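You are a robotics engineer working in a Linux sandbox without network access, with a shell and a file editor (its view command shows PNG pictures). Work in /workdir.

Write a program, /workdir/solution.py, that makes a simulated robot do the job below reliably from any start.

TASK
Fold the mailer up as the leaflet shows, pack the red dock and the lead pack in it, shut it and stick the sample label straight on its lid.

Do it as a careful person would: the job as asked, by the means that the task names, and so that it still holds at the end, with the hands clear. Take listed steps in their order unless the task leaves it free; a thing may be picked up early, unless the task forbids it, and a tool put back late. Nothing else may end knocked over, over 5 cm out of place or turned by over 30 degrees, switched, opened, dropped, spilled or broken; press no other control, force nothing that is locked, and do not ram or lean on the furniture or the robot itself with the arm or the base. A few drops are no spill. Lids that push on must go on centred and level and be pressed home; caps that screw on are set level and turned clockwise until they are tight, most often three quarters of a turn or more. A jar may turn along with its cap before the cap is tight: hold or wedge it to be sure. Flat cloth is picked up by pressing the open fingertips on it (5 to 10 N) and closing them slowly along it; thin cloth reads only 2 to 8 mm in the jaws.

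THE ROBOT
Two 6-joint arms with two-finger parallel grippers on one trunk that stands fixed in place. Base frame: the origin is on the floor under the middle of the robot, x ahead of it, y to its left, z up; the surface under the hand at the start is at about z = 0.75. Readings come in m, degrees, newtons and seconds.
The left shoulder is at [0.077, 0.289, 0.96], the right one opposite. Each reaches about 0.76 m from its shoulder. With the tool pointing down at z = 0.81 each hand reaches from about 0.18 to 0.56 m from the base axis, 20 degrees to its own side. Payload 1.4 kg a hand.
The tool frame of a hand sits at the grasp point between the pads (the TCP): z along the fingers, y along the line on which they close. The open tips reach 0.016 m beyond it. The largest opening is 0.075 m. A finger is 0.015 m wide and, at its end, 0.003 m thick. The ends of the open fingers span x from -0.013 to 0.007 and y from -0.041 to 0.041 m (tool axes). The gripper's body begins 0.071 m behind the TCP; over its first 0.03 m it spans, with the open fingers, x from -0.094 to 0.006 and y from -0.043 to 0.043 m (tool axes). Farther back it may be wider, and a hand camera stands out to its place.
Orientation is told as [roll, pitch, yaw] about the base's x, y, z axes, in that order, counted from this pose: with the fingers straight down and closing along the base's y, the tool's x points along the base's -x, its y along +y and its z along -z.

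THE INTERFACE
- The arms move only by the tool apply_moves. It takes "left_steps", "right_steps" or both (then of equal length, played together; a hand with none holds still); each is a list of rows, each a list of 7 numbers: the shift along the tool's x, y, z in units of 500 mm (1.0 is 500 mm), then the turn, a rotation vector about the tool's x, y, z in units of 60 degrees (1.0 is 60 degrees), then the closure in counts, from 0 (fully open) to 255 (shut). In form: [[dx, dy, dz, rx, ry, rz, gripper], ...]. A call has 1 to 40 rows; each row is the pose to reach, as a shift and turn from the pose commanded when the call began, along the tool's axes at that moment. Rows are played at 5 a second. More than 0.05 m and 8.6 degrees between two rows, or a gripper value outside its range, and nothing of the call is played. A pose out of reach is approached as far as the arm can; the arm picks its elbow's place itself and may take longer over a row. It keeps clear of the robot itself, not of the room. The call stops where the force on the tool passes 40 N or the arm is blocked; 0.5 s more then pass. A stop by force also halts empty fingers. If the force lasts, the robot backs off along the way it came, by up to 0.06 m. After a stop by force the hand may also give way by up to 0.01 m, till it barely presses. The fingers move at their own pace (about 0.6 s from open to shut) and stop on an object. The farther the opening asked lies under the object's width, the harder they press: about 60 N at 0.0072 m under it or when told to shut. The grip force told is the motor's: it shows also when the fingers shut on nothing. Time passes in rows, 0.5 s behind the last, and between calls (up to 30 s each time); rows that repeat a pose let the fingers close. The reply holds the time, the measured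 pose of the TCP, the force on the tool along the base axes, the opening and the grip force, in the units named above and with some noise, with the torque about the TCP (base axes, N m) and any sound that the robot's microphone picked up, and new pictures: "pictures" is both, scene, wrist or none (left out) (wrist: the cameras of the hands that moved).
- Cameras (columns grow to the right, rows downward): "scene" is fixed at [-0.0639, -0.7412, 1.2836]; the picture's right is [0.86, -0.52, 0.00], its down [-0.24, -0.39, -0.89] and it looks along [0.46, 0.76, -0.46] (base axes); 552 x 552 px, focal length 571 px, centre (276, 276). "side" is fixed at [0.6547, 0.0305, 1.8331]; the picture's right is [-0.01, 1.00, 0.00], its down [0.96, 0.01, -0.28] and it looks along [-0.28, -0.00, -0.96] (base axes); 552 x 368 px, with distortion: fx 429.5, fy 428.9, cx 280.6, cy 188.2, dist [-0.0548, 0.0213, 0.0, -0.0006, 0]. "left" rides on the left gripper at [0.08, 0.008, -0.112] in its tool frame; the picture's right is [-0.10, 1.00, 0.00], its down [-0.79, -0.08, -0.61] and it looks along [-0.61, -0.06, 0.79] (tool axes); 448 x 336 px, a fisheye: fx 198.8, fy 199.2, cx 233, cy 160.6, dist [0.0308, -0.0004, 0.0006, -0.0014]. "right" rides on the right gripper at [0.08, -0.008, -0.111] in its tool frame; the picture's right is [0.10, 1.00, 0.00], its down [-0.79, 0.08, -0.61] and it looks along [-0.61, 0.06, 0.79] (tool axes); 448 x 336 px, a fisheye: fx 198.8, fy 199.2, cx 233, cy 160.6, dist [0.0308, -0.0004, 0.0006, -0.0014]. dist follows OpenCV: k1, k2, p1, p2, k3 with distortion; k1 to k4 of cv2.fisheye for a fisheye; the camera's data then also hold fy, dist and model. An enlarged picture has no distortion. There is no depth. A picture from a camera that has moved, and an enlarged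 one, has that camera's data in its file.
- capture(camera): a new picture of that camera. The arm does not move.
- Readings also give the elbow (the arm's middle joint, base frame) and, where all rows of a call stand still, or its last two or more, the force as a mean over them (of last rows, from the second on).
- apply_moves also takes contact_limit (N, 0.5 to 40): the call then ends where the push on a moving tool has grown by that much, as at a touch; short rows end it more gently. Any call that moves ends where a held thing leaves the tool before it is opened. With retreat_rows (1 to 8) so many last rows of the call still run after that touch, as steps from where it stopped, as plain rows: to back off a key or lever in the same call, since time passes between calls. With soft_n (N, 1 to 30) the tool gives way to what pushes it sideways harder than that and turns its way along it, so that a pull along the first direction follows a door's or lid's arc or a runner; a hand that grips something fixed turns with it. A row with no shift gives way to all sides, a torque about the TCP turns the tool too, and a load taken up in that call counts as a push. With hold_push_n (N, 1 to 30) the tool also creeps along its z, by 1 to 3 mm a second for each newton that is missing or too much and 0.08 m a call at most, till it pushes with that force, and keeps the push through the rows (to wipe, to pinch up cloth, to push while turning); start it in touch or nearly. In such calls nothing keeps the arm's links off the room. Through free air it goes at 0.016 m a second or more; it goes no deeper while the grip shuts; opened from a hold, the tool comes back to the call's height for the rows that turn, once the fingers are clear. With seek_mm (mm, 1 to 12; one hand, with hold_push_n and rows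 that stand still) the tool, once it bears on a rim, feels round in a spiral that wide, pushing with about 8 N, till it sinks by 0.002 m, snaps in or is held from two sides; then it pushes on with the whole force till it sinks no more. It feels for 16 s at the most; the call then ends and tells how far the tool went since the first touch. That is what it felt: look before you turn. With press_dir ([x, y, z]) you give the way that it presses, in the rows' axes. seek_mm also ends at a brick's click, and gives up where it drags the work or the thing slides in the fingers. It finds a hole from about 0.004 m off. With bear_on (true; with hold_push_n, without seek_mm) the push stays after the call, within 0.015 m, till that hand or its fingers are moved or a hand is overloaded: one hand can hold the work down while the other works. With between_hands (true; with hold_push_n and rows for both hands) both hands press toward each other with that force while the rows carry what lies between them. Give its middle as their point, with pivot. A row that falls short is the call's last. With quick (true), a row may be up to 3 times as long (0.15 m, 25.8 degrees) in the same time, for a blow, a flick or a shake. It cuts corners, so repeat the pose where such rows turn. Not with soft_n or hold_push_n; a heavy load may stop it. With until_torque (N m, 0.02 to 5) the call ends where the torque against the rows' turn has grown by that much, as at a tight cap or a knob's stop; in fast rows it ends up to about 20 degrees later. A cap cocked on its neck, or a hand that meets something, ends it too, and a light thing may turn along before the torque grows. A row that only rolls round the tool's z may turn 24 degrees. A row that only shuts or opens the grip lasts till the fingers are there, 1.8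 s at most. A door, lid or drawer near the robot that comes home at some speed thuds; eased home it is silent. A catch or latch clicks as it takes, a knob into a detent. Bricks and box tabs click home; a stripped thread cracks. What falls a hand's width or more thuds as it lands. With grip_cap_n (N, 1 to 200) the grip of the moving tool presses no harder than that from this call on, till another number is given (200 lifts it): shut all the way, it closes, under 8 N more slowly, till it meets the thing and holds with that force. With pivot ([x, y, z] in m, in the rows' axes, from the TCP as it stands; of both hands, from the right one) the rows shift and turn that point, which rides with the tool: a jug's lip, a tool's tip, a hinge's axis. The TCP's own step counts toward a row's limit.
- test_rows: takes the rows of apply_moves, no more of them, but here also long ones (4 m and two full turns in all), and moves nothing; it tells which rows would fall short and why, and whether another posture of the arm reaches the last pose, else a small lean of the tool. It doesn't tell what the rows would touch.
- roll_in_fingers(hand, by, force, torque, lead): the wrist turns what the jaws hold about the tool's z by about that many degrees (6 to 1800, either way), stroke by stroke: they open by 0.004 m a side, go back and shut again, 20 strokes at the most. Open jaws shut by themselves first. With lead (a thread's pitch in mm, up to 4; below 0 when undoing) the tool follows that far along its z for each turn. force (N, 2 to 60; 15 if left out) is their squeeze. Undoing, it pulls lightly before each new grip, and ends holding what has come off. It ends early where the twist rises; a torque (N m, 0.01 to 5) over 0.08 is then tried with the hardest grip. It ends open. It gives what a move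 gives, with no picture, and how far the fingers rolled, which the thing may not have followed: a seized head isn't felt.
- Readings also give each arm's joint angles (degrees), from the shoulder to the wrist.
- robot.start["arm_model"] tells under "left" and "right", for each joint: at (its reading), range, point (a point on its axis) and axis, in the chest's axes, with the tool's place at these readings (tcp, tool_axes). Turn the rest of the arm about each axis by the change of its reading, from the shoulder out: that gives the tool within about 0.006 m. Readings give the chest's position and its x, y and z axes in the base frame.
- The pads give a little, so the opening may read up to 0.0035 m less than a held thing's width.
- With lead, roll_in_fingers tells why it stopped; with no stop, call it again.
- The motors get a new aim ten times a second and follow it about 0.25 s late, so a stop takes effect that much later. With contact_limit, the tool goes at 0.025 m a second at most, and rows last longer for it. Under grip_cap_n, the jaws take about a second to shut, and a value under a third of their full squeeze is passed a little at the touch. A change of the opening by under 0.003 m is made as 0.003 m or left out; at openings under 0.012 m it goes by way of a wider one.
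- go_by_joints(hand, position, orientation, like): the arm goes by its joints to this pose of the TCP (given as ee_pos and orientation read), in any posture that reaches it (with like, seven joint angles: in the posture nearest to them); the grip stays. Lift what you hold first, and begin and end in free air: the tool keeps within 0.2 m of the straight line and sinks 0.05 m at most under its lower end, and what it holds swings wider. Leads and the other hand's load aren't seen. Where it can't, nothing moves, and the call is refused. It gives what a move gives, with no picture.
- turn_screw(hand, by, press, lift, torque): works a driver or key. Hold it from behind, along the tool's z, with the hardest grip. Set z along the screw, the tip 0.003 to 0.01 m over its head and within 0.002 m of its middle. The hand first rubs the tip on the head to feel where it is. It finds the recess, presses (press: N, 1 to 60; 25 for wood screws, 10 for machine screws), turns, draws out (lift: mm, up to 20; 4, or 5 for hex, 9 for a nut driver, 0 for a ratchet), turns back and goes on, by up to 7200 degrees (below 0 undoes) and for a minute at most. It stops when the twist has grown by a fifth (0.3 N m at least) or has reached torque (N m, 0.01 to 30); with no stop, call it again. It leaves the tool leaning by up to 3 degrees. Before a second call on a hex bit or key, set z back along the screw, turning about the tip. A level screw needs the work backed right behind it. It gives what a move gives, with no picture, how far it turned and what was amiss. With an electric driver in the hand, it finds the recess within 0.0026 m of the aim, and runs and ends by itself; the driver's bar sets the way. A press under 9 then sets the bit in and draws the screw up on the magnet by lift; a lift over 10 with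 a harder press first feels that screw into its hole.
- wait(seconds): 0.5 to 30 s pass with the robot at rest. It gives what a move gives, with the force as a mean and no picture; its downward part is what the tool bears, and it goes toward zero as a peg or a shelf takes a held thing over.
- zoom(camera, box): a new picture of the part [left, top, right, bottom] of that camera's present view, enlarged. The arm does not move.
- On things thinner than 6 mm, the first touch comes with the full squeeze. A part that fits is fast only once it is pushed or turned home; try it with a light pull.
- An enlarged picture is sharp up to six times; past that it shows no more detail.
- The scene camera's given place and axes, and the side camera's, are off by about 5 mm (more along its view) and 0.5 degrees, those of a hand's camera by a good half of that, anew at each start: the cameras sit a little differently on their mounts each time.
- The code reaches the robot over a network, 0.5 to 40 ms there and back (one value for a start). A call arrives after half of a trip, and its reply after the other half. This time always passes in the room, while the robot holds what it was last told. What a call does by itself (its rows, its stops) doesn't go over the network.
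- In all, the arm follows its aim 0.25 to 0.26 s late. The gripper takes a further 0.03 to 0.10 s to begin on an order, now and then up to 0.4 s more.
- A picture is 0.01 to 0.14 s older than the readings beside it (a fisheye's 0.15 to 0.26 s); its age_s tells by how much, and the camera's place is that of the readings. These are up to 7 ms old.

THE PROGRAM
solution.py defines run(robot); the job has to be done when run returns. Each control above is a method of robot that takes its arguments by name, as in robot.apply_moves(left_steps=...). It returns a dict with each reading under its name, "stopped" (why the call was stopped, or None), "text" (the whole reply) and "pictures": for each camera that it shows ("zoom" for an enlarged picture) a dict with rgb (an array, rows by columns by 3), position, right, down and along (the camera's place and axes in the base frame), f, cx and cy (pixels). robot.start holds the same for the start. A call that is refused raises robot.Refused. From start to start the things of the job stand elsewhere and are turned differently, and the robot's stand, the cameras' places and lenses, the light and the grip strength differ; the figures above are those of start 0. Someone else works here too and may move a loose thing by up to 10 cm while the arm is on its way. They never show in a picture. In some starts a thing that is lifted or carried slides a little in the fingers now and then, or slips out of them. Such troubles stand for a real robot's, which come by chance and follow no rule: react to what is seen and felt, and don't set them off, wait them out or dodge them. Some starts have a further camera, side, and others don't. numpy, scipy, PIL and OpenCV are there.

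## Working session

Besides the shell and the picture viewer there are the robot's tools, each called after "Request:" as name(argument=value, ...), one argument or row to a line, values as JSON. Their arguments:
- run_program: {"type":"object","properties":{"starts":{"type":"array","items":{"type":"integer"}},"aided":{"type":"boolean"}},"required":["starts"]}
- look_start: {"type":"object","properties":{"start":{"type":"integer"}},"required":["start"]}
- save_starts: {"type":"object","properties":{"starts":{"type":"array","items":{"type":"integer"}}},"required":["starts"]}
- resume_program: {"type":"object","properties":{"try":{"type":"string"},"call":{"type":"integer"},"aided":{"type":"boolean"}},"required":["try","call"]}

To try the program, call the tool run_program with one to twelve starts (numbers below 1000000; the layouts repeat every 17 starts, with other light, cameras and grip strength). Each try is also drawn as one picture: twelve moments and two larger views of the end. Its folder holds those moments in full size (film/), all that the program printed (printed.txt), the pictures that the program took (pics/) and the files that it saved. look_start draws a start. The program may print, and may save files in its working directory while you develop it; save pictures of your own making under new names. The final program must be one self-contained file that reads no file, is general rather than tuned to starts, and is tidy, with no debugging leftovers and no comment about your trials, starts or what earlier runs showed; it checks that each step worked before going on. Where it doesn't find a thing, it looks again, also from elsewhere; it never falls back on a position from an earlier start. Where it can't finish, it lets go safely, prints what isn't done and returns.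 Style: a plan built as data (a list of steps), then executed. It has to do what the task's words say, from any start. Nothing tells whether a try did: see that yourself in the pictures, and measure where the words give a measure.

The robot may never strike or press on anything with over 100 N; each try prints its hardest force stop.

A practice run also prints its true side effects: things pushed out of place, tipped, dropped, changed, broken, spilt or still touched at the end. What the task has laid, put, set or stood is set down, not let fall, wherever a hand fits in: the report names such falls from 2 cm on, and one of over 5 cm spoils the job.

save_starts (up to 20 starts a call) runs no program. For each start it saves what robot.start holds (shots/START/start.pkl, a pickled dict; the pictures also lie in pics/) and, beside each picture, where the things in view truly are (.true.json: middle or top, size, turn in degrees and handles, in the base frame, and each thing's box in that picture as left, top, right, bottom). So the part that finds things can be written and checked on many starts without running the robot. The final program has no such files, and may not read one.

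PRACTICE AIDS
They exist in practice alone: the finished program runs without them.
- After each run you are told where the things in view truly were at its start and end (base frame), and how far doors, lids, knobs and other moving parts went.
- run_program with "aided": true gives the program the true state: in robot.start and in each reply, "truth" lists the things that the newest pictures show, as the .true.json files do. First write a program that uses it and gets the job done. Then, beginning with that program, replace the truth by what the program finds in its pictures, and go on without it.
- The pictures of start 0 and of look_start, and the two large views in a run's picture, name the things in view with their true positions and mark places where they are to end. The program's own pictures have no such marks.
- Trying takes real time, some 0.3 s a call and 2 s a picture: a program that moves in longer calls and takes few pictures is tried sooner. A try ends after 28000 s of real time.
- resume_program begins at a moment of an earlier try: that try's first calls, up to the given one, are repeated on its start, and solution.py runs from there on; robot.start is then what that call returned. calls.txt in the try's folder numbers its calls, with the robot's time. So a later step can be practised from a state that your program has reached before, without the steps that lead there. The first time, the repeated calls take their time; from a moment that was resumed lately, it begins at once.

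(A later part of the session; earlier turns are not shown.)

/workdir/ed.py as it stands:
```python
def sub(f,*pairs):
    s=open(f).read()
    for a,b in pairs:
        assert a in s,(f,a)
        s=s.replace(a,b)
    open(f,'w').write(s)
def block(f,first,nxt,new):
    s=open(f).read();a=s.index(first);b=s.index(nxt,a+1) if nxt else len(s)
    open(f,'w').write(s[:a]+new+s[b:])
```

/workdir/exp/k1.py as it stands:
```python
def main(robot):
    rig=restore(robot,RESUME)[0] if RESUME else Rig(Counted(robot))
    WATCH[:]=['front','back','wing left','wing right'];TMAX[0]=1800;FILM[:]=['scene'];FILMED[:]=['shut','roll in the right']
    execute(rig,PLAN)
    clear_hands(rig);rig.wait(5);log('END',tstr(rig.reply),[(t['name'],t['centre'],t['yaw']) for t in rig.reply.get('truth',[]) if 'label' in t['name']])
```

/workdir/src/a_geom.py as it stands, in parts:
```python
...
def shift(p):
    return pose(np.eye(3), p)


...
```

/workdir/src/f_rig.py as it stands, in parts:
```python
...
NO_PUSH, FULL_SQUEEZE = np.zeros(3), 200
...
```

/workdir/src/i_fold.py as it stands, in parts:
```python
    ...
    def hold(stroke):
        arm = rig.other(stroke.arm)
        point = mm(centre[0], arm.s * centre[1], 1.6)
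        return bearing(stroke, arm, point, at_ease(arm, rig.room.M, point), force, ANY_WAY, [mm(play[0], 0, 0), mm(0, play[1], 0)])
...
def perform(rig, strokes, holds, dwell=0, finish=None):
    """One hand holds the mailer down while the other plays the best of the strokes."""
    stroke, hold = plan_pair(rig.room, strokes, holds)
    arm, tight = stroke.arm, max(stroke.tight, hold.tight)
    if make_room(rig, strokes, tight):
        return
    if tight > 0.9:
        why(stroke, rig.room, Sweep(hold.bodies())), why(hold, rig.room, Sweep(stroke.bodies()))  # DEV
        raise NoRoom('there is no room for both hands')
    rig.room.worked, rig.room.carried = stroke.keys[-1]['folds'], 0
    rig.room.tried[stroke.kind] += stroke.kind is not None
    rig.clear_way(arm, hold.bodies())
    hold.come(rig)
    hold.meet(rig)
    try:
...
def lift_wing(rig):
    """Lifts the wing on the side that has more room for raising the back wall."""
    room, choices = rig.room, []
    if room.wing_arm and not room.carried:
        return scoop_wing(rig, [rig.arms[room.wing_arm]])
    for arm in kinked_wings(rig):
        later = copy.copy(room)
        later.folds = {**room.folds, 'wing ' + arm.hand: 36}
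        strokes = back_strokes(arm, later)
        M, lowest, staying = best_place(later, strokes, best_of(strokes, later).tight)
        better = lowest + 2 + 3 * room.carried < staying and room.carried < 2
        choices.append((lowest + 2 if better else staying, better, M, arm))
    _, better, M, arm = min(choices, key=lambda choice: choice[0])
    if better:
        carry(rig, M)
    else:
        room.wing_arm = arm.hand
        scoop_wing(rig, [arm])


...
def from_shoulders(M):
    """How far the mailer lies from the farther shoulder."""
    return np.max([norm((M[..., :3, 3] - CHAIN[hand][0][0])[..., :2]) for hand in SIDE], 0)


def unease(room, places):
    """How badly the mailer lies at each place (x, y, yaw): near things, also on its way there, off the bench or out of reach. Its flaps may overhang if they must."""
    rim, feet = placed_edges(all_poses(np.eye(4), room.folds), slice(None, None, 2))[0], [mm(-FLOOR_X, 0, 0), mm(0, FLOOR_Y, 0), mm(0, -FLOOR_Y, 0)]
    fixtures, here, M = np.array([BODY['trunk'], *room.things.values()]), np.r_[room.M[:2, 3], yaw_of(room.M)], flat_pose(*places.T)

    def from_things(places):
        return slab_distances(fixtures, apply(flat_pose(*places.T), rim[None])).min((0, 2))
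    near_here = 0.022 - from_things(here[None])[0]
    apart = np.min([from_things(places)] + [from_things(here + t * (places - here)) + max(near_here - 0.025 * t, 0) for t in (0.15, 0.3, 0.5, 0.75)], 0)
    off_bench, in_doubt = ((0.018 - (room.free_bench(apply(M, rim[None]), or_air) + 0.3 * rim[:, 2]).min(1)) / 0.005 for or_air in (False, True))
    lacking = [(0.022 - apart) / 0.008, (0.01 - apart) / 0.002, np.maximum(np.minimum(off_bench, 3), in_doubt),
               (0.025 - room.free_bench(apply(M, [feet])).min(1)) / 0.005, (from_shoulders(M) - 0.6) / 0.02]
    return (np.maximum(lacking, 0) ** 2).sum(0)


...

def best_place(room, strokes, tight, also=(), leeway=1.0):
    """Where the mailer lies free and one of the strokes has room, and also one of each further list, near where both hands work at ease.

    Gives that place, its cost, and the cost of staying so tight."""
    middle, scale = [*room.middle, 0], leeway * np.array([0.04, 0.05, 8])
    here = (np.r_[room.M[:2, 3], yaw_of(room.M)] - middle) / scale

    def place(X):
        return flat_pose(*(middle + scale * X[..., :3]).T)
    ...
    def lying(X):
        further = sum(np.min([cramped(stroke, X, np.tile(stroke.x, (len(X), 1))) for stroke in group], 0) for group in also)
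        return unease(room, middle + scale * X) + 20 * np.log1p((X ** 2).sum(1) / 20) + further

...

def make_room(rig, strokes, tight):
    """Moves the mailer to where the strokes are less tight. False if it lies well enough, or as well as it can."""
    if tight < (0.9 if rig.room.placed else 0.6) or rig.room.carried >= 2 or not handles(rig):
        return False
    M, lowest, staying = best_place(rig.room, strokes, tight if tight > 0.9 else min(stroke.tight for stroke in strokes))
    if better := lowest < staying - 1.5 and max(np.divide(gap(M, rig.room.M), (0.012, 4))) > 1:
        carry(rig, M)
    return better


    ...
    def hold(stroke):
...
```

View /workdir/v/a.png

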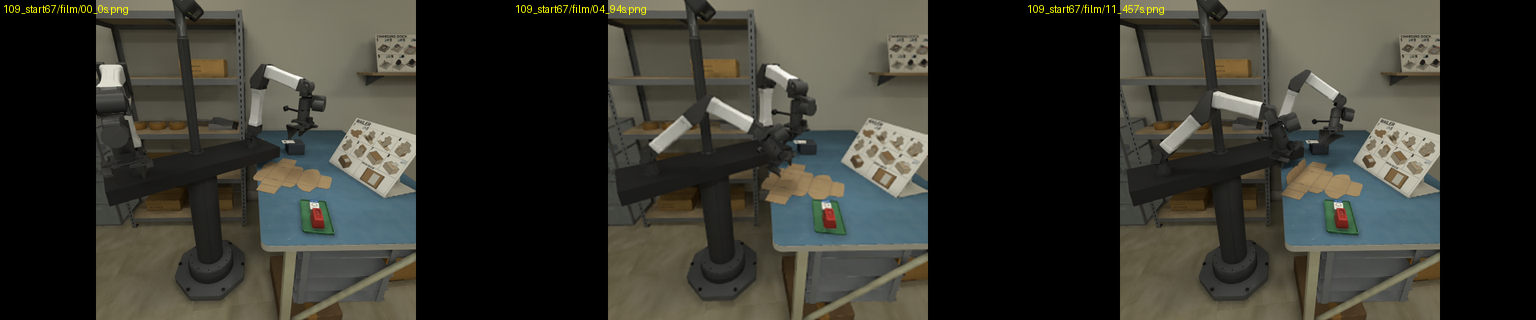

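```bash
cd /workdir && cat dry.py dr.sh; cat src/e_room.py; cat src/k_pack.py
```

```text
"""dry.py RUN/ck.pkl : runs solution.py on an ideal fake robot (reach check only)"""
import sys,pickle,io,contextlib,traceback,os
import numpy as np
G={'__name__':'sol'};exec(compile(open('/workdir/solution.py').read(),'solution.py','exec'),G)
globals().update({k:G[k] for k in('fk','ik','pose','rv','Rotation','DOWN','FRICTION','BACKLASH')})
n,arms,fixed,extra,*_=G['load_state'](sys.argv[1])
S=pickle.load(open('/workdir/shots/9/start.pkl','rb'))
class Fake:
    class Refused(Exception): pass
    def __init__(s):
        s.q={h:a['q'].copy() for h,a in arms.items()};s.t=0;s.w={h:a['width'] for h,a in arms.items()};s.start=s.reply()
    def reply(s):
        r={'text':'heard: click' if RIG and any(len(a.push)>3 and a.push[2]<-20 and a.push[3:].any() for a in RIG[0].arms.values()) else '','stopped':None,'t':s.t,'truth':[],'pictures':dict(S['pictures'],zoom=S['pictures']['scene'])}
        for h,q in s.q.items():
            T=fk(h,q)@G['inv'](G['TIP']);r[h+'_ee_pos']=T[:3,3];r[h+'_orientation']=Rotation.from_matrix(T[:3,:3]@DOWN).as_euler('xyz',degrees=True)
            r[h+'_joint angles']=np.insert(np.degrees(q),2,0);r[h+'_gripper_width']=s.w[h];r[h+'_contact_force']=r[h+'_mean force']=r[h+'_torque']=[0,0,0];r[h+'_gripper_force']=0
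        return r
    def apply_moves(s,**k):
        for h in s.q:
            if h+'_steps' in k:
                rows=np.array(k[h+'_steps']);assert len(rows)<=40
                Ds=[np.eye(4)]+[pose(rv(np.radians(60*r[3:6])),0.5*r[:3]) for r in rows]
                for A,B in zip(Ds,Ds[1:]):
                    d,a=G['gap'](A,B)
                    if d>0.05 or a>8.6: print('ROW TOO LONG',h,d,a)
                s.w[h]=0.075*(1-rows[-1,6]/255);n=len(rows)
                s.q[h]=RIG[0].arms[h].aim.copy()
        s.t+=0.5+0.2*n
        return s.reply()
    def __getattr__(s,k): return lambda **kw:s.reply()
RIG=[];_i=G['Rig'].__init__
def init(self,*a): _i(self,*a);RIG[:]=[self]
G['Rig'].__init__=init;G['hand_error']=lambda *a:np.eye(4)
def _look(rig): G['watch'](rig);rig.room.worked={};rig.room.folds['lid']+=45*(rig.room.folds['lid']==45);G['report'](rig)
G['PLAN'][:]=[s._replace(check=_look) if s.check is G['look'] else s for s in G['PLAN']];G['look']=_look;G['survey']=lambda rig:0
G['close_up']=lambda rig,*a:[]
G['fit_label']=lambda c,T,s:T
G['find_thing']=lambda c,name:RIG[0].room.places.get(name)
G['check_load']=lambda *a:0;G['PLAN'][:]=[s._replace(check=_look) if s.check is G['look_at_lid'] else s for s in G['PLAN']]
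os.makedirs('/tmp/dry',exist_ok=True);os.chdir('/tmp/dry')
f=Fake();out=io.StringIO()
try:
    with contextlib.redirect_stdout(out): G['run'](f)
    print('dry ok, t=%.0f'%f.t, out.getvalue()[-int(sys.argv[2]):] if len(sys.argv)>2 else '')
except Exception: print(out.getvalue()[-300:]);print(''.join(traceback.format_exc().splitlines(True)[3:])[-700:])
for l in out.getvalue().splitlines():
    if 'TOO LONG' in l or 'CLASH' in l: print(l)
#!/bin/bash
# dr.sh exp ck : build and dry-run
./mk.sh $1 $2; rm -f /tmp/dry/log.txt; python3 dry.py $2; grep -v '^     \|offset' /tmp/dry/log.txt | tail -${3:-12} | cut -c1-150
# ---------------------------------------------------------------- room for the arms
def slab(outline, low, high):
    """The bounding planes of a convex outline that is thick from low to high."""
    corners = cv2.convexHull(np.float32(outline)[:, :2] * 1000)
    corners = cv2.approxPolyDP(corners, 1.5, True)[:, 0] / 1000
    sides = np.insert(ConvexHull(corners).equations, 2, 0, 1)
    return np.r_[np.resize(sides, (8, 4)), [[0, 0, 1, -high], [0, 0, -1, low]]]


def block(T, length, width, low, high):
    return slab(np.array([[1, 1], [1, -1], [-1, -1], [-1, 1]]) * [length / 2, width / 2], low, high) @ inv(T)


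PANEL_SLABS = np.array([slab(outline, 0, CARD) for _, _, _, outline in PANELS.values()])
BODY = {'trunk': block(shift(0.055 * EX), 0.2, 0.81, 0.0, 0.925),
        **{hand + ' shoulder': block(shift([0.06, 0.3 * s, 0]), 0.11, 0.1, 0.9, 1.03) for hand, s in SIDE.items()}}
BENCH_CORNER, BENCH_CELL = np.array([0.0, -0.8, TABLE_Z]), 0.008
WANTED = np.clip(0.15 * FROM_TIP, 0.002, 0.015)


def slab_distances(slabs, points):
    d = np.float32(slabs.swapaxes(0, 1).reshape(-1, 4)) @ np.float32(np.insert(points.reshape(-1, 3), 3, 1, 1).T)
    d = d.reshape(10, len(slabs), *points.shape[:-1])
    side, face = d[:8].max(0), d[8:].max(0)
    return np.hypot(np.maximum(side, 0), np.maximum(face, 0)) + np.minimum(np.maximum(side, face), 0)


class Room:
    """The mailer as it was last seen, and what else stands on the bench."""

    def __init__(self):
        self.M, self.folds, self.worked, self.tried, self.righted = None, {}, {}, Counter(), Counter()
        self.places, self.things, self.unseen = {}, {}, BODY['trunk']
        self.bench = self.open = self.middle = None
        self.clicked, self.packed, self.carried, self.wing_arm = set(), set(), 0, None
        self.placed, self.label, self.pressed = set(), None, False

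    def free_bench(self, points, or_air=False):
        return map_coordinates(self.open if or_air else self.bench, np.moveaxis((points - BENCH_CORNER) / BENCH_CELL, -1, 0)[:2], order=1, mode='nearest')

    def distances(self, points, folds=None, moves=None):
        """The names of all that stands about, and how far each is from the points. moves shifts the mailer, for each row of points anew."""
        names, slabs = ['bench', 'unseen', *BODY, *self.things], []
        d = [points[None, ..., 2] - TABLE_Z - CARD, slab_distances(np.array([self.unseen, *BODY.values(), *self.things.values()]), points)]
        if self.M is not None:
            for k, (name, T) in enumerate(panel_poses(self.M, {**self.folds, **(folds or {})}).items()):
                if T[2, 2] < 0.999 or abs(T[2, 3] - TABLE_Z) > 0.002:
                    names.append(name)
                    slabs.append(PANEL_SLABS[k] @ inv(T))
        if slabs:
            d.append(slab_distances(np.array(slabs), points if moves is None else apply(inv(moves), points)))
        return names, np.concatenate(d)

    def crowding(self, balls, folds=None, touching=(), reach=0.03, moves=None):
        """For each arm in a batch: 0 with room to spare, 1 where it touches something, more where it cuts into it.

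        The last bit of the fingers may touch what is named in touching."""
        names, d = self.distances(balls[:, :-4], folds, moves)
        d = d - RADII[:-4]
        for k, name in enumerate(names):
            if name in touching:
                d[k][:, FROM_TIP[:-4] < (0.015 if name == 'bench' else reach)] = 1
        return np.maximum(1 - d.min(0) / WANTED[:-4], 0).max(1)


class Sweep:
    """The space that an arm takes up, as a grid of distances."""
    CELL, FAR = 0.008, 0.075

    def __init__(self, balls):
        balls = np.c_[balls.reshape(-1, 3), np.resize(RADII, balls.size // 3)]
        balls = balls[np.unique(np.round(balls / [0.004, 0.004, 0.004, 0.001]), axis=0, return_index=True)[1]]
        self.corner = balls[:, :3].min(0) - 0.135
        self.grid = np.full(np.ceil((balls[:, :3].max(0) + 0.135 - self.corner) / self.CELL).astype(int), self.FAR, np.float32)
        for *centre, radius in balls:
            at, n = (centre - self.corner) / self.CELL, (radius + self.FAR) / self.CELL
            window = tuple(slice(int(c - n) + 1, int(c + n) + 1) for c in at)
            x, y, z = (np.float32((np.arange(w.start, w.stop) - c) * self.CELL) ** 2 for w, c in zip(window, at))
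            np.minimum(self.grid[window], np.sqrt(x[:, None, None] + y[:, None] + z) - np.float32(radius), out=self.grid[window])

    def crowding(self, balls):
        d = map_coordinates(self.grid, np.moveaxis((balls - self.corner) / self.CELL, -1, 0), order=1, cval=self.FAR)
        return np.maximum(1 - ((d - RADII).min(-1) - 0.006) / 0.02, 0)


def near_trunk(balls):
    """0 for a hand that is well clear of the trunk, 1 where the robot would refuse the command."""
    hand = slice(len(RADII) - sum(map(len, LINKS.values())))
    return np.maximum(1.6 - (slab_distances(BODY['trunk'][None], balls[:, hand])[0] - RADII[hand]).min(1) / 0.018, 0)


def strain(q):
    """0 for joints well inside their range, 1 at a stop."""
    return np.maximum(1 - joint_margin(q) / 12, 0)




# ---------------------------------------------------------------- packing
# Where the fingertips take a thing, its width there, the force of the grip, and its seat in the mailer.
Load = namedtuple('Load', 'spot width force seat')
LOADS = {'pack': Load(mm(-10, 0, 10), 0.036, 14, mm(5, -24, 0)), 'dock': Load(mm(-11, 0, 25), 0.04, 25, mm(5, 26, 0))}
PACKING_LEAN = 26


def taking(arm, T, name, lean):
    load = LOADS[name]

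    def at(height, slack, **more):
        return key(load.spot + height * EZ, rot(-EY, lean) @ DOWN, load.width + slack, half=NO_PUSH, **more)
    parts = ([at(0.075, 0.024)], [at(0.04, 0.024, step=0.012), at(0, 0.024)], [], [at(0.02, -0.01), at(0.085, -0.01, step=0.014)])
    return Stroke(arm, T, parts, ([6 * EX], ()), (name, 'tray', 'bench'), reach=0.045)


def take(rig, name):
    """The hand looks at the thing from right above it, and takes it across its short side, leaning as it must in the mailer if it can."""
    room, load, T = rig.room, LOADS[name], located(rig, name)
    room.things.pop(name, None)
    for lean in (PACKING_LEAN, 12, -2, -16):
        if (stroke := best_of([taking(arm, T @ flat_pose(0, 0, turn, 0), name, lean) for arm in rig.arms.values() for turn in (0, 180)], room)).tight < 0.8:
            break
    else:
        forget(room, name)
        raise NoRoom('no hand gets at the ' + name)
    arm = stroke.arm
    log('   plan', arm.hand, lean, round(stroke.tight, 2), stroke.x.round(1))  # DEV
    rig.clear_way(rig.other(arm), stroke.bodies())
    stroke.come(rig)
    stroke.frame = found_again(room, close_up(rig, arm, apply(T, load.spot * EZ)), name, stroke.frame)
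    stroke.meet(rig)
    rig.settle(arm, 0.0025, 1)
    rig.grip(arm, load.width - 0.01, load.force)
    arm.load, arm.load_line = (name, lean), apply(inv(arm.goal) @ stroke.frame, [mm(x, 0, 0) + load.spot * EZ for x in (-20, 0, 20)])
    forget(room, name)
    stroke.leave(rig)
    check_load(rig, arm)


def check_load(rig, arm):
    rig.flush()
    name = arm.load[0]
    log('   load', round(arm.width * 1e3, 1), rig.reply[arm.hand + '_gripper_force'])  # DEV
    if arm.width < arm.opening + 0.002:
        arm.load = None
        rig.grip(arm, OPEN)
        raise Trouble('the %s is not in the hand' % name)


def carrier(rig, name):
    return next((arm for arm in rig.arms.values() if arm.load and arm.load[0] == name), None)


def putting(arm, T, name, lean):
    """The thing comes in from the side, is set down and let go."""
    load = LOADS[name]

    def at(height, slack=-0.01, aside=0, **more):
        return key(load.spot + [0, aside, height], rot(-EY, lean) @ DOWN, load.width + slack, half=NO_PUSH, **more)
    parts = ([at(0.088, aside=0.12 * arm.s * (lean == PACKING_LEAN)), at(0.085, step=0.02)], [at(0.012, step=0.012)], [at(-0.004, step=0.004)],
             [at(-0.002, 0.009), at(-0.002, 0.009), at(0.085, 0.009, step=0.014)])
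    return Stroke(arm, T, parts, ([1 * EX], ()), ('bench',), sure=0.5)


def packing(arm, room, name):
    return putting(arm, room.M @ shift(LOADS[name].seat), name, PACKING_LEAN)


def putting_aside(arm, room):
    """Puts the load on a free place of the bench that the hand reaches at ease, turned away from its shoulder."""
    yaw, reach = (v.ravel() for v in np.meshgrid(np.arange(-60, 61, 5), np.arange(0.3, 0.46, 0.03)))
    T = flat_pose(*CHAIN[arm.hand][0][0, :2], yaw) @ shift(reach[:, None] * EX)
    slabs = np.array([BODY['trunk'], *room.things.values(), block(room.M @ shift(0.05 * EX), 0.24, 0.2, 0, 0.1)])
    free = np.minimum(room.free_bench(T[:, :3, 3]), slab_distances(slabs, T[:, :3, 3]).min(0))
    bare = copy.copy(room)
    bare.M = None
    tight = np.max([stroke.tightness(np.zeros((len(T), 1)), bare, moves=T).max(0)
                    for stroke in (putting(arm, np.eye(4), *arm.load), taking(arm, np.eye(4), arm.load[0], PACKING_LEAN))], 0)
    return putting(arm, T[(np.minimum(free, 0.075) - abs(yaw) / 6000 - 0.03 * tight ** 4).argmax()], *arm.load)


def set_down(rig, stroke, into_mailer=False):
    arm, name = stroke.arm, stroke.arm.load[0]
    log('   plan', arm.hand, round(stroke.tight, 2), stroke.x.round(1))  # DEV
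    rig.clear_way(rig.other(arm), stroke.bodies())
    stroke.come(rig)
    check_load(rig, arm)
    if into_mailer:
        stroke.sight(rig)
    stroke.meet(rig)
    if not stroke.work(rig):
        raise Trouble('the %s does not go down' % name)
    arm.load = None
    stroke.leave(rig)
    note_thing(rig.room, name, stroke.frame)
    rig.grip(arm, OPEN)


def pack(rig, name):
    """A thing that had to be taken with another lean is first set down where it can be taken anew."""
    if not carrier(rig, name):
        take(rig, name)
    room, arm = rig.room, carrier(rig, name)
    if arm.load[1] != PACKING_LEAN:
        return set_down(rig, putting_aside(arm, room).choose(room))
    stroke = packing(arm, room, name).choose(room)
    if stroke.tight < 0.9 or not make_room(rig, [stroke], stroke.tight):
        set_down(rig, stroke, True)


def look_inside(rig):
    """Notes what lies in its place in the mailer, clear of the wings and the tuck."""
    look(rig)
    room, clues = rig.room, look_down(rig, rig.room.M, 0.02)
    for name in LOADS:
        if not carrier(rig, name) and (T := find_thing(clues, name)) is not None and gap(T, room.M)[0] < 0.15:
            log('   inside', name, ((inv(room.M) @ T)[:2, 3] * 1e3).round(1), yaw_of(inv(room.M) @ T).round(1))  # DEV
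            note_thing(room, name, T)
            room.packed.discard(name)
            if (abs(apply(inv(room.M) @ T, SHAPES[name]) - mm(7, 0, 0))[:, :2] < mm(46, 63)).all():
                room.packed.add(name)
                forget(room, name)


def look_at_lid(rig):
    """The open box's rim can pass for a shut lid, but not while the dock is to be seen."""
    room = rig.room
    look(rig)
    if room.folds['lid'] > 80 and find_thing(look_down(rig, room.M, 0.02), 'dock') is not None:
        room.folds['lid'], room.worked = 0.0, dict(SHUT_LID)
        look(rig)
```

```bash
cd /workdir && cat src/j_lid.py src/l_label.py
```

```text
# ---------------------------------------------------------------- the lid
def bend_tuck(rig, peak=112):
    """The tuck is left well short of square: its spring against the front wall is what keeps the lid shut."""
    room = rig.room
    moments = [({'tuck': a, 'lid': min(room.folds['lid'], -0.52 * a)}, np.interp(a, [0, 25, 140], [0, 1.2, 2.4]), -EZ)
               for a in np.linspace(room.folds['tuck'], peak, 7)[1:]]
    ending = [{'tuck': 96, 'lid': -52}, {'tuck': 82, 'lid': -34}, {'tuck': 68, 'lid': -17}, {'tuck': 66, 'lid': -34}]
    perform_alone(rig, [stroke for arm in rig.arms.values() for stroke in
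                        pinching(arm, room, 'tuck', mm(247, arm.s * 46, 0.8), -arm.s * EY, moments, -15 * arm.s, ending)], dwell=8)


def bend_wing(rig, side, peak=86):
    room, s, wing = rig.room, SIDE[side], 'wing ' + side
    first = max(room.folds[wing], 18)
    moments = [({wing: a}, 0, panel_pose(room, 'lid')[:3, 2]) for a in np.linspace(first, peak, 4)[1:]]
    strokes = pinching(rig.arms[side], room, wing, mm(170, s * 106, 0.8), -s * EY, moments, -15 * s, None, {wing: first}, 0.056)
    perform(rig, strokes, holding(rig, (0, 20), (10, 15), 16), dwell=3)


def crease_wing(rig, side, peak=165):
    """One fingertip pushes the wing over while the other finger passes behind the lid and backs it."""
    room, s, arm, wing, strokes = rig.room, SIDE[side], rig.arms[side], 'wing ' + side, []
    rest, lid = room.folds[wing], panel_pose(room, 'lid')
    corner = apply(lid, mm(170, s * (WING_Y + 1), 0))
    for camera in (EX, -EX):
        axes = lid[:3, :3] @ rot(s * EX, 20) @ pointing(rot(EZ, -15 * s) @ (-s * EY), camera)
        finger = np.sign(axes[:, 1] @ lid[:3, 2])

        def at(angle, r, slack, push=0.0, fold=None, **more):
            face = on_face(room, wing, mm(170, s * (WING_Y + r), 0), {wing: angle})
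            span = finger * axes[:, 1] @ (face['point'] - corner)
            return key(axes=axes, opening=span + slack / 1000, push=-s * push * EY, folds={wing: fold or angle}, finger=finger, half=PAD, **face, **more)
        work = [at(a, r, slack, push, ways=EY) for a, r, slack, push in
                [(58, 42, 24, 1), (78, 41, 20, 1.8), (98, 40, 14, 2.4), (118, 38, 4, 2.6), (142, 37, 0, 2), (peak, 36, 0, 0.5)] if a > rest + 5]
        parts = ([at(min(rest - 12, 68), 42, 30, fold=rest, back=back) for back in (0.06, 0.015)], [], work,
                 [at(125, 37, 4), at(75, 38, 16, fold=92), at(72, 38, 16, fold=92, back=0.04, step=0.014)])
        strokes.append(Stroke(arm, room.M, parts, ([12 * axes[:, 1]], ()), (wing, 'lid'), reach=0.07))
    perform(rig, strokes, steadying(rig) if room.packed else holding(rig, (15, 10), (8, 15)), dwell=4)


def across_lid(camera, lean):
    """Axes of a hand that closes from front to back, and which of its fingers is the rear one."""
    axes = pointing(rot(-EY, lean) @ -EZ, camera)
    return axes, np.sign(axes[0, 1])


def steadying(rig):
    """The other hand's fingers lie across the side wall on its side during a stroke."""
    def hold(stroke):
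        arm = rig.other(stroke.arm)
        return best_of([bearing(stroke, arm, mm(-30, arm.s * 70, 64), pointing([0.3, -0.85 * arm.s, -0.5], camera), 13, np.diag([7, 12, 12]))
                        for camera in (EX, -EX)], rig.room)
    return hold


def standing(arm, room, peak=36):
    """The hand comes under the lid from the side and pushes it over."""
    return pressing(arm, room, 'lid', lambda _: mm(190, arm.s * 40, 0), peak, 2.0,
                    lambda angle: pointing([0.15, -0.85 * arm.s, np.interp(angle, [-60, 10], [-0.4, -0.8])], -EX), freedom=0.3, beside=['wing ' + arm.hand])


def stand_lid(rig):
    perform(rig, [standing(arm, rig.room) for arm in rig.arms.values()], steadying(rig), dwell=4)


SHUT_LID = dict.fromkeys(('lid', 'tuck', 'wing left', 'wing right'), 90.0)
# Shutting the lid: its angle, how far the hand leans toward the robot, and how far it lags behind the lid's arc (mm).
SHUTTING = [(12, 0, 0), (24, 4, 1), (38, 17, 4), (50, 29, 8), (57, 35, 11), (62, 37, 12)]


def shutting(arm, room, camera):
    """The open jaws ride on the lid's front corner: one fingertip keeps the tuck in against the wings, the other finger brings the lid down.

    Lagging keeps the corner deep between the fingers. A lid that lies too low for the tuck to pass the wall is first led back up;
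    one whose tuck is in already is only pressed home."""
    lid, tuck = room.folds['lid'], room.folds['tuck']
    angles, leans, lags = np.array(SHUTTING).T

    def lagging(a, t):
        moved = shift(mm(np.interp(a, angles, lags) - np.interp(min(lid, 38), angles, lags), 0, 0))
        return dict(moved=moved, folds={'lid': a, 'tuck': t, 'floor': moved})

    def astride(a, t, opening=None, **more):
        folds, (axes, rear) = {'lid': a, 'tuck': t}, across_lid(camera, np.interp(a, angles, leans))
        face, across = on_face(room, 'tuck', mm(TUCK_X + 38, arm.s * 20, 0), folds), rear * axes[:, 1]
        T = panel_pose(room, 'lid', folds)
        to_corner = apply(T, mm(TUCK_X, 0, 0)) - face['point']
        span = to_corner @ across if a < 0 else to_corner @ T[:3, 2] / (across @ T[:3, 2])
        return key(axes=axes, opening=opening or min(span, OPEN), finger=-rear, half=PAD, **face, **more)

    def on_lid(a, lean, opening, push, **more):
        axes, rear = across_lid(camera, lean)
        point = apply(panel_pose(room, 'lid', {'lid': a}), mm(186, arm.s * 20, 0))
        return key(point, axes, opening, -push * EZ, finger=rear, half=NO_PUSH, **lagging(a, np.interp(a, [65, 90], [108, 90])), **more)
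    first = min(lid, 38)
    work = [astride(first, 108, 0.052, **lagging(first, 108))]
    work += [astride(a, 114, ways=[EX, EZ], **lagging(a, 114)) for a in (first, *angles[angles > first + 4])]
    work += [on_lid(67, 12, 0.04, 1.5, step=0.003), on_lid(75, 10, OPEN, 2, step=0.004), on_lid(83, 12, OPEN, 2)]
    work += [on_lid(90, 14, OPEN, push, step=0.004) for push in (5, 12)]
    if lid > 72:
        parts = [on_lid(75, 10, OPEN, 0, back=back) for back in (0.06, 0.025)], [], work[-3:]
    else:
        parts = [astride(lid, tuck - 12, 0.06, back=back) for back in (0.04, 0.008)], [astride(lid, tuck + 4, 0.06)], work
    leaving = [on_lid(90, 14, OPEN, 0), dict(on_lid(90, 14, OPEN, 0, back=0.12, step=0.016), folds={'lid': 45, 'tuck': 88})]
    stroke = Stroke(arm, room.M, (*parts, leaving), ([-12 * arm.s * EX], ()), ('lid', 'tuck', 'front'), [mm(0, 8, 0)], 0.06, 0.33)
    stroke.x[0] = 1.6
    return stroke


def shut_lid(rig):
    perform_alone(rig, [shutting(arm, rig.room, camera) for arm in rig.arms.values() for camera in (EY, -EY)], dwell=12)


# ---------------------------------------------------------------- the label
LABEL, LABEL_SEAT, ON_FEEDER = tier(80, 60, 0)[[0, 1, 3, 2]], shift(mm(0, -20, 65.2)), shift(mm(0, 0, 75))
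# A grasp of the label's end tells the camera's side, and how the fingers are turned on the label.
LABEL_GRASPS = [(camera, turn) for camera in (1, -1) for turn in (0, 15, -15, 30, -30)]


def sharpened(view, outline):
    """Points round a light patch, each moved across its outline to where the light falls off most steeply."""
    n, steps = np.linspace(0, len(outline) - 1, 80).astype(int), np.linspace(-4, 4, 17)
    outward = unit((np.roll(outline, -4, 0) - np.roll(outline, 4, 0))[n, ::-1] * [-1, 1] + 1e-6)
    light = view.colours(outline[n, None] + steps[:, None] * outward[:, None]).sum(-1)
    fall = np.maximum(-np.gradient(light, axis=1), 1) ** 2
    return outline[n] + (fall @ steps / fall.sum(1))[:, None] * outward


def fit_label(clues, T, spread):
    """The label's pose near T, from its outline in the pictures, or None. spread tells how far it may be shifted (mm) and turned."""
    def placed(x):
        return T @ pose(rv(np.radians((x * spread)[3:])), (x * spread)[:3] / 1000)

    def misfit(x, view, rays):
        corners = apply(placed(x), LABEL) - view.T[:3, 3]
        sides, middle = unit(np.cross(corners, np.roll(corners, -1, 0))), corners.mean(0)
        return 1000 * norm(T[:3, 3] - view.T[:3, 3]) * (rays @ sides.T * -np.sign(sides @ middle)).max(1)

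    def fit(seen):
        x = np.zeros(6)
        for loss in ('soft_l1', 'cauchy'):
            x = least_squares(lambda x: np.concatenate([0.3 * x] + [misfit(x, *s) for s in seen]), x, loss=loss, f_scale=0.5, max_nfev=15).x
        return x
    seen = []
    for c in clues:
        expected, found = c.view.project(apply(T, LABEL)), [(0.55, None)]
        area = cv2.contourArea(np.float32(expected)) + 1
        for outline in outlines(c, sheets):
            if 0.6 < cv2.contourArea(outline) / area < 1.5 and norm(outline.mean(0) - expected.mean(0)) ** 2 < area:
                sight = c.view, c.view.rays(sharpened(c.view, outline)) @ c.view.T[:3, :3].T
                found.append((np.exp(-misfit(fit([sight]), *sight) ** 2).mean(), sight))
        log('   label fits', np.round(sorted(f[0] for f in found), 2))  # DEV
        seen += filter(None, [max(found, key=lambda f: f[0])[1]])
    if seen: log('   label', (fit(seen) * spread).round(1))  # DEV
    return placed(fit(seen)) if seen else None


def label_key(grasp, slope, x, z, opening=SHUT, **more):
    """The lower fingertip at x and z from the middle of the label's near end."""
    camera, turn = grasp
    axes = rot(EY, slope) @ rot(EZ, turn) @ pointing(EX, camera * EY)
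    return key(mm(x - 40, 0, z), axes, opening, finger=-np.sign(axes[2, 1]), half=NO_PUSH, **more)


def peeling(arm, T, grasp, slope):
    """The lower finger gets under the label's free end and lifts it as the jaws shut; then the hand peels it off."""
    wide, up = max(0.034, 0.019 / np.cos(np.radians(slope)) - 0.004), 1.5 * (slope > 50)

    def at(*place, **more):
        return label_key(grasp, slope, *place, folds=SHUT_LID, **more)
    lifting = [at(0, z, opening, back=-0.012, step=0.003) for z, opening in np.linspace([up, wide - 0.004], [6 + up, 0.02], 2 + (wide > 0.04))]
    parts = ([at(-6, -3, wide, back=0.038)], [at(-6, 2 * up - 3, wide, back=-0.012), lifting[0]],
             lifting[1:] + [at(11, 3, 0.008, step=0.003), at(13, 6, step=0.002), at(13, 6)]
             + [at(13 + 0.3 * h, 6 + h, step=0.004) for h in (12, 25, 40, 55, 85)], [at(38, 98)])
    return Stroke(arm, T, parts, ([2.5 * EY], ()), ('label', 'feeder'), reach=0.05)


def laying(arm, room, grasp):
    """The label's far end meets the lid first, and the hand swings down about it."""
    def at(angle, *opening, **more):
        x, _, z = rot(EY, angle) @ (-66.5 * EX)
        return label_key(grasp, 54, 78 + x, z, *opening, folds=SHUT_LID, **more)
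    parts = ([at(62, moved=shift(0.025 * EZ))], [], [at(angle, step=0.004) for angle in (62, 48, 34, 20, 6)],
             [at(6, 0.012, moved=shift(mm(x, 0, z)), step=0.004) for x, z in ((0, 0), (0, 0), (-18, 1), (-34, 24), (-38, 38))])
    return Stroke(arm, room.M @ LABEL_SEAT, parts, ([8 * EY], ()), ('lid',), sure=0.33)


def label_ways(rig):
    """For each grasp: what it costs to peel the label with it, the way to do so, the way to lay it, and the grasp."""
    room, T = rig.room, located(rig, 'label') @ ON_FEEDER
    arm, ways = nearest_arm(rig, T), []
    for grasp in LABEL_GRASPS:
        peels = {slope: peeling(arm, T, grasp, slope).choose(room) for slope in (42, 58, 70)}
        costs = {slope: peel.cost + max(grasp[1] / 55, -grasp[1] / 90) ** 2 + ((slope - 42) / 70) ** 2 for slope, peel in peels.items()}
        slope = min(costs, key=costs.get)
        peels[slope].slope = slope  # DEV
        ways.append((costs[slope], peels[slope], laying(arm, room, grasp).choose(room), grasp))
    return ways


def peel_label(rig):
    """The hand looks at the label from close by before it takes it."""
    room, (_, stroke, lay, grasp) = rig.room, min(label_ways(rig), key=lambda way: way[0] + way[2].cost)
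    arm = stroke.arm
    if max(stroke.tight, lay.tight) > 0.9:
        forget(room, 'label')
        raise NoRoom('no hand gets the label onto the lid')
    log('   plan', arm.hand, grasp, stroke.slope, round(stroke.tight, 2), stroke.x.round(1))  # DEV
    rig.clear_way(rig.other(arm), stroke.bodies())
    stroke.come(rig)
    clues = close_up(rig, arm, stroke.frame[:3, 3])
    stroke.frame = fit_label(clues, found_again(room, clues, 'label', room.places['label']) @ ON_FEEDER, (6, 6, 5, 1, 1, 5))
    if stroke.frame is None:
        raise Trouble('the label cannot be made out')
    stroke.meet(rig)
    rig.settle(arm, 0.002, 2)
    forget(room, 'label')
    try:
        stroke.work(rig)
    finally:
        arm.load, arm.load_line = ('label', grasp) if arm.width < 0.004 else None, None
    stroke.leave(rig)


def pinning(arm, room):
    """Ways to pin the label on the lid, while the fingers that laid it pull free of its glue."""
    spot, strokes = apply(LABEL_SEAT, mm(16, 0, 0)), []
    for lean, swing in ((0.8, 0), (0.8, 70), (0.8, -70), (0.3, 0)):
        def at(height, **more):
            return key(spot + height * EZ, at_ease(arm, room.M, spot, lean) @ rot(EZ, swing), folds=SHUT_LID, **more)
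        parts = ([at(0.03, back=0.05), at(0.01)], [at(0, push=-1.5 * EZ, step=0.0016), at(0, push=-9 * EZ)], [], [at(0.01, step=0.004), at(0.03, back=0.05)])
        strokes.append(Stroke(arm, room.M, parts, (0.7 * ANY_WAY, ()), NAMES, [mm(7, 0, 0), mm(0, 8, 0)]))
    return strokes


def stick_label(rig):
    room = rig.room
    if not carrier(rig, 'label'):
        peel_label(rig)
    arm = carrier(rig, 'label')
    stroke = laying(arm, room, arm.load[1]).choose(room)
    hold = best_of(pinning(rig.other(arm), room), room, Sweep(stroke.bodies()[:, stroke.leaves:]))
    log('   plan', arm.hand, round(stroke.tight, 2), stroke.x.round(1), round(hold.tight, 2), hold.x.round(1))  # DEV
    rig.clear_way(hold.arm, stroke.bodies())
    stroke.begin(rig)
    stroke.work(rig)
    arm.load = None
    with contextlib.suppress(Trouble):
        hold.begin(rig)
        rig.flush()
    snap(rig)  # DEV
    stroke.leave(rig)
    rig.flush()
    snap(rig)  # DEV
    hold.leave(rig)


def return_label(rig, arm):
    stroke = laying(arm, rig.room, arm.load[1])
    stroke.frame, stroke.touching = rig.room.places['feeder'] @ ON_FEEDER, ('feeder',)
    stroke.choose(rig.room).come(rig)
    stroke.work(rig)
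    arm.load = None
    stroke.leave(rig)


def dabbing(arm, room):
    """The fingertips press the label down spot by spot, from its far end on."""
    axes, spots = at_ease(arm, room.M, np.zeros(3)), [apply(room.label, mm(x, y, 0)) for x in (30, 10, -10, -30) for y in (0, 20, -20)]
    dabs = [key(spot + height * EZ, axes, push=-push * EZ, step=step)
            for spot in spots for height, push, step in ((0.009, 0, 0.01), (0, 1.5, 0.0016), (0, 4, 1), (0, 7, 1), (0, 7, 1), (0.009, 0, 0.004))]
    parts = [key(spots[0] + height * EZ, axes) for height in (0.06, 0.03)], dabs, [], [key(spots[-1] + 0.06 * EZ, axes, step=0.015)]
    return Stroke(arm, room.M, parts, (0.4 * ANY_WAY, ()), ('lid', 'tuck', 'front', 'back', 'wing left', 'wing right'), sure=0.33)


def press_label(rig):
    perform_alone(rig, [dabbing(arm, rig.room) for arm in rig.arms.values()])
    rig.flush()
    rig.room.pressed = True


def look_at_label(rig):
    room = rig.room
    look(rig)
    T = fit_label(look_down(rig, room.M, 0.065), room.M @ LABEL_SEAT, (15, 15, 2, 1, 3, 15))
    room.label = None if T is None else flat_pose(*(inv(room.M) @ T)[:2, 3], yaw_of(inv(room.M) @ T), LABEL_SEAT[2, 3])


def to_pack(rig):
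    first, second = (packing(nearest_arm(rig, located(rig, name)), rig.room, name).choose(rig.room) for name in LOADS)
    return [first], [[second]]


def to_finish(rig):
    ways, later = label_ways(rig), copy.copy(rig.room)
    later.folds = {**later.folds, 'lid': 7}
    lays = [lay for cost, _, lay, _ in ways if cost < min(way[0] for way in ways) + 0.25]
    return lays, [[shutting(arm, later, arm.s * EY) for arm in rig.arms.values()], pinning(rig.other(lays[0].arm), later)[::3]]


def place_mailer(rig, purpose):
    """While its front wall is still a handle, the mailer goes where it leaves room round the things and for the strokes of that purpose."""
    (strokes, also), room = purpose(rig), copy.copy(rig.room)
    room.things = {**room.things, **{name: block(T, 0.15, 0.11, -0.05, 0.15) for name, T in room.places.items() if name != 'tray'}}
    M, lowest, staying = best_place(room, strokes, min(stroke.tight for stroke in strokes), also, 2.2)
    if lowest < staying - 2.5:
        carry(rig, M)
    else:
        room.placed.add(purpose.__name__)
```

```bash
cd /workdir && cat > /tmp/e1.py <<'EOF'
from ed import *
f='src/i_fold.py'
sub(f,("    if make_room(rig, strokes, tight):\n        return\n","    if make_room(rig, strokes, tight, hold.keys[0]['point']):\n        return\n"),
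("""    if room.wing_arm and not room.carried:
        return scoop_wing""","""    if room.wing_arm:
        return scoop_wing"""),
("def unease(room, places):","def unease(room, places, held=NO_PUSH):"),
("(from_shoulders(M) - 0.6) / 0.02]","(np.maximum(from_shoulders(M), from_shoulders(M @ shift(held))) - 0.6) / 0.02]"),
("def best_place(room, strokes, tight, also=(), leeway=1.0):","def best_place(room, strokes, tight, also=(), leeway=1.0, held=NO_PUSH):"),
("unease(room, middle + scale * X) +","unease(room, middle + scale * X, held) +"),
("def make_room(rig, strokes, tight):","def make_room(rig, strokes, tight, held=NO_PUSH):"),
("rig.room.carried >= 2 or not handles","rig.room.carried >= 2 + 2 * (tight > 0.9) or not handles"),
("min(stroke.tight for stroke in strokes))\n    if better :=","min(stroke.tight for stroke in strokes), held=held)\n    if better :="))
EOF
PYTHONPATH=. python3 /tmp/e1.py; grep -n "NO_PUSH =" src/*.py; sed -i 's/TMAX\[0\]=1800/TMAX[0]=2600/' exp/k1.py; time ./dr.sh exp/k1.py 109_start67@156 100
```

```text
dry ok, t=48 
why right [-2.  -0.2 -0.8 -0.8 -1.5]
  key 0 room 0.0  strain 2.6 [  61.   85.   12.   64.  103. -139.] other 0.0
  key 1 room 0.0  strain 2.6 [  59.   91.    7.   62.  103. -140.] other 0.0
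  key 2 room 0.0  strain 2.6 [  59.   92.    7.   62.  103. -140.] other 0.0
  key 3 room 0.0  strain 2.7 [  60.   93.    5.   63.  103. -139.] other 0.0
  key 4 room 0.0  strain 2.7 [  60.   93.    5.   63.  103. -139.] other 0.0
  key 5 room 0.0  strain 2.7 [  60.   93.    5.   63.  103. -139.] other 0.0
  key 6 room 0.0  strain 2.7 [  60.   93.    5.   63.  103. -139.] other 0.0
  key 7 room 0.0  strain 2.7 [  60.   93.    5.   63.  103. -139.] other 0.0
  key 8 room 0.0  strain 2.7 [  60.   93.    4.   64.  103. -139.] other 0.0
  key 9 room 0.0  strain 2.7 [  60.   92.    4.   65.  103. -139.] other 0.0
  key 10 room 0.0  strain 2.7 [  60.   92.    3.   66.  103. -139.] other 0.0
  key 11 room 0.0  strain 2.7 [  60.   91.    3.   65.  103. -138.] other 0.0
  key 12 room 0.0  strain 2.6 [  59.   91.    9.   60.  103. -139.] other 0.0
  key 13 room 0.0  strain 2.5 [  60.   85.   13.   61.  103. -139.] other 0.0
why left [-0.3 -0.1  0.1  0.   0.2]
TROUBLE there is no room for both hands
== @230 t37 q0.00/0 front=87 FEL=-5 FER=-6 M 258 295 16
## lift a wing
   plan right 0 2.72 [-2.  -0.4 -0.7 -0.8 -1.6] 0.0 [-0.3  0.   0.   0.   0. ]
why right [-2.  -0.4 -0.7 -0.8 -1.6]
  key 0 room 0.0  strain 2.6 [  61.   85.   13.   64.  103. -139.] other 0.0
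  key 1 room 0.0  strain 2.6 [  60.   91.    7.   62.  103. -140.] other 0.0
  key 2 room 0.0  strain 2.6 [  60.   92.    7.   61.  103. -140.] other 0.0
  key 3 room 0.0  strain 2.7 [  60.   93.    5.   63.  103. -139.] other 0.0
  key 4 room 0.0  strain 2.7 [  60.   93.    5.   63.  103. -139.] other 0.0
  key 5 room 0.0  strain 2.7 [  60.   93.    5.   63.  103. -139.] other 0.0
  key 6 room 0.0  strain 2.7 [  60.   93.    5.   63.  103. -139.] other 0.0
  key 7 room 0.0  strain 2.7 [  60.   93.    5.   63.  103. -139.] other 0.0
  key 8 room 0.0  strain 2.7 [  60.   92.    5.   64.  103. -139.] other 0.0
  key 9 room 0.0  strain 2.7 [  60.   92.    4.   64.  103. -139.] other 0.0
  key 10 room 0.0  strain 2.7 [  60.   92.    3.   66.  103. -139.] other 0.0
  key 11 room 0.0  strain 2.7 [  61.   91.    4.   65.  104. -138.] other 0.0
  key 12 room 0.0  strain 2.6 [  59.   91.   10.   59.  103. -139.] other 0.0
  key 13 room 0.0  strain 2.5 [  60.   83.   19.   58.  103. -139.] other 0.0
why left [-0.3  0.   0.   0.   0. ]
TROUBLE there is no room for both hands
== @235 t38 q0.00/0 front=87 FEL=-5 FER=-6 M 258 295 16
## lift a wing
   plan right 0 2.72 [-2.  -1.3 -0.1 -0.3 -1.9] 0.0 [-0.3  0.   0.1  0.1  0.3]
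why right [-2.  -1.3 -0.1 -0.3 -1.9]
  key 0 room 0.0  strain 2.6 [  61.   85.   12.   64.  103. -139.] other 0.0
  key 1 room 0.0  strain 2.6 [  60.   91.    7.   63.  103. -140.] other 0.0
  key 2 room 0.0  strain 2.6 [  60.   92.    7.   62.  103. -140.] other 0.0
  key 3 room 0.0  strain 2.7 [  60.   93.    5.   63.  103. -139.] other 0.0
  key 4 room 0.0  strain 2.7 [  60.   93.    5.   63.  103. -139.] other 0.0
  key 5 room 0.0  strain 2.7 [  60.   93.    5.   63.  103. -139.] other 0.0
  key 6 room 0.0  strain 2.7 [  60.   93.    5.   63.  103. -139.] other 0.0
  key 7 room 0.0  strain 2.7 [  60.   93.    5.   63.  103. -139.] other 0.0
  key 8 room 0.0  strain 2.7 [  60.   92.    5.   64.  103. -139.] other 0.0
  key 9 room 0.0  strain 2.7 [  60.   92.    4.   65.  103. -139.] other 0.0
  key 10 room 0.0  strain 2.7 [  60.   92.    3.   66.  103. -139.] other 0.0
  key 11 room 0.0  strain 2.7 [  61.   90.    5.   63.  105. -139.] other 0.0
  key 12 room 0.0  strain 2.7 [  60.   90.   11.   57.  105. -140.] other 0.0
  key 13 room 0.0  strain 2.6 [  60.   79.   28.   52.  105. -139.] other 0.0
why left [-0.3  0.   0.1  0.1  0.3]
TROUBLE there is no room for both hands
== @240 t40 q0.00/0 front=87 FEL=-5 FER=-6 M 258 295 16
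## lift a wing
   plan right 0 2.72 [-2.  -0.5 -0.3 -0.1 -2.1] 0.0 [-0.4  0.  -0.1  0.  -0.1]
why right [-2.  -0.5 -0.3 -0.1 -2.1]
  key 0 room 0.0  strain 2.6 [  61.   85.   13.   64.  103. -139.] other 0.0
  key 1 room 0.0  strain 2.6 [  60.   91.    7.   62.  103. -140.] other 0.0
  key 2 room 0.0  strain 2.6 [  60.   92.    7.   61.  103. -140.] other 0.0
  key 3 room 0.0  strain 2.7 [  60.   93.    5.   63.  103. -139.] other 0.0
  key 4 room 0.0  strain 2.7 [  60.   93.    5.   63.  103. -139.] other 0.0
  key 5 room 0.0  strain 2.7 [  60.   93.    5.   63.  103. -139.] other 0.0
  key 6 room 0.0  strain 2.7 [  60.   93.    5.   63.  103. -139.] other 0.0
  key 7 room 0.0  strain 2.7 [  60.   93.    5.   63.  103. -139.] other 0.0
  key 8 room 0.0  strain 2.7 [  60.   92.    5.   64.  103. -139.] other 0.0
  key 9 room 0.0  strain 2.7 [  60.   92.    4.   65.  103. -139.] other 0.0
  key 10 room 0.0  strain 2.7 [  60.   92.    3.   66.  103. -139.] other 0.0
  key 11 room 0.0  strain 2.7 [  61.   91.    4.   65.  104. -139.] other 0.0
  key 12 room 0.0  strain 2.7 [  59.   91.   10.   59.  103. -140.] other 0.0
  key 13 room 0.0  strain 2.6 [  60.   82.   21.   57.  104. -139.] other 0.0
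why left [-0.4  0.  -0.1  0.  -0.1]
TROUBLE there is no room for both hands
== @245 t42 q0.00/0 front=87 FEL=-5 FER=-6 M 258 295 16
## lift a wing
   plan right 0 2.72 [-2.  -0.7  0.  -0.2 -1.6] 0.16 [-0.2 -0.3  0.1  0.2  0.2]
why right [-2.  -0.7  0.  -0.2 -1.6]
  key 0 room 0.0  strain 2.6 [  61.   85.   13.   64.  103. -139.] other 0.0
  key 1 room 0.0  strain 2.6 [  60.   91.    7.   62.  103. -140.] other 0.0
  key 2 room 0.0  strain 2.6 [  60.   92.    7.   61.  103. -140.] other 0.0
  key 3 room 0.0  strain 2.7 [  60.   93.    5.   63.  103. -139.] other 0.0
  key 4 room 0.0  strain 2.7 [  60.   93.    5.   63.  103. -139.] other 0.0
  key 5 room 0.0  strain 2.7 [  60.   93.    5.   63.  103. -139.] other 0.0
  key 6 room 0.0  strain 2.7 [  60.   93.    5.   63.  103. -139.] other 0.0
  key 7 room 0.0  strain 2.7 [  60.   93.    5.   63.  103. -139.] other 0.0
  key 8 room 0.0  strain 2.7 [  60.   92.    5.   64.  103. -139.] other 0.0
  key 9 room 0.0  strain 2.7 [  60.   92.    4.   65.  103. -139.] other 0.0
  key 10 room 0.0  strain 2.7 [  60.   92.    3.   66.  103. -139.] other 0.0
  key 11 room 0.0  strain 2.7 [  61.   91.    4.   65.  105. -139.] other 0.0
  key 12 room 0.0  strain 2.7 [  59.   91.   10.   59.  104. -140.] other 0.0
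  key 13 room 0.0  strain 2.6 [  60.   82.   20.   57.  104. -139.] other 0.0
why left [-0.2 -0.3  0.1  0.2  0.2]
TROUBLE there is no room for both hands
== @250 t43 q0.00/0 front=87 FEL=-5 FER=-6 M 258 295 16
GIVEN UP no try to lift a wing worked
END  M=None []
real	0m47.820s
user	0m43.163s
sys	0m0.220s
```

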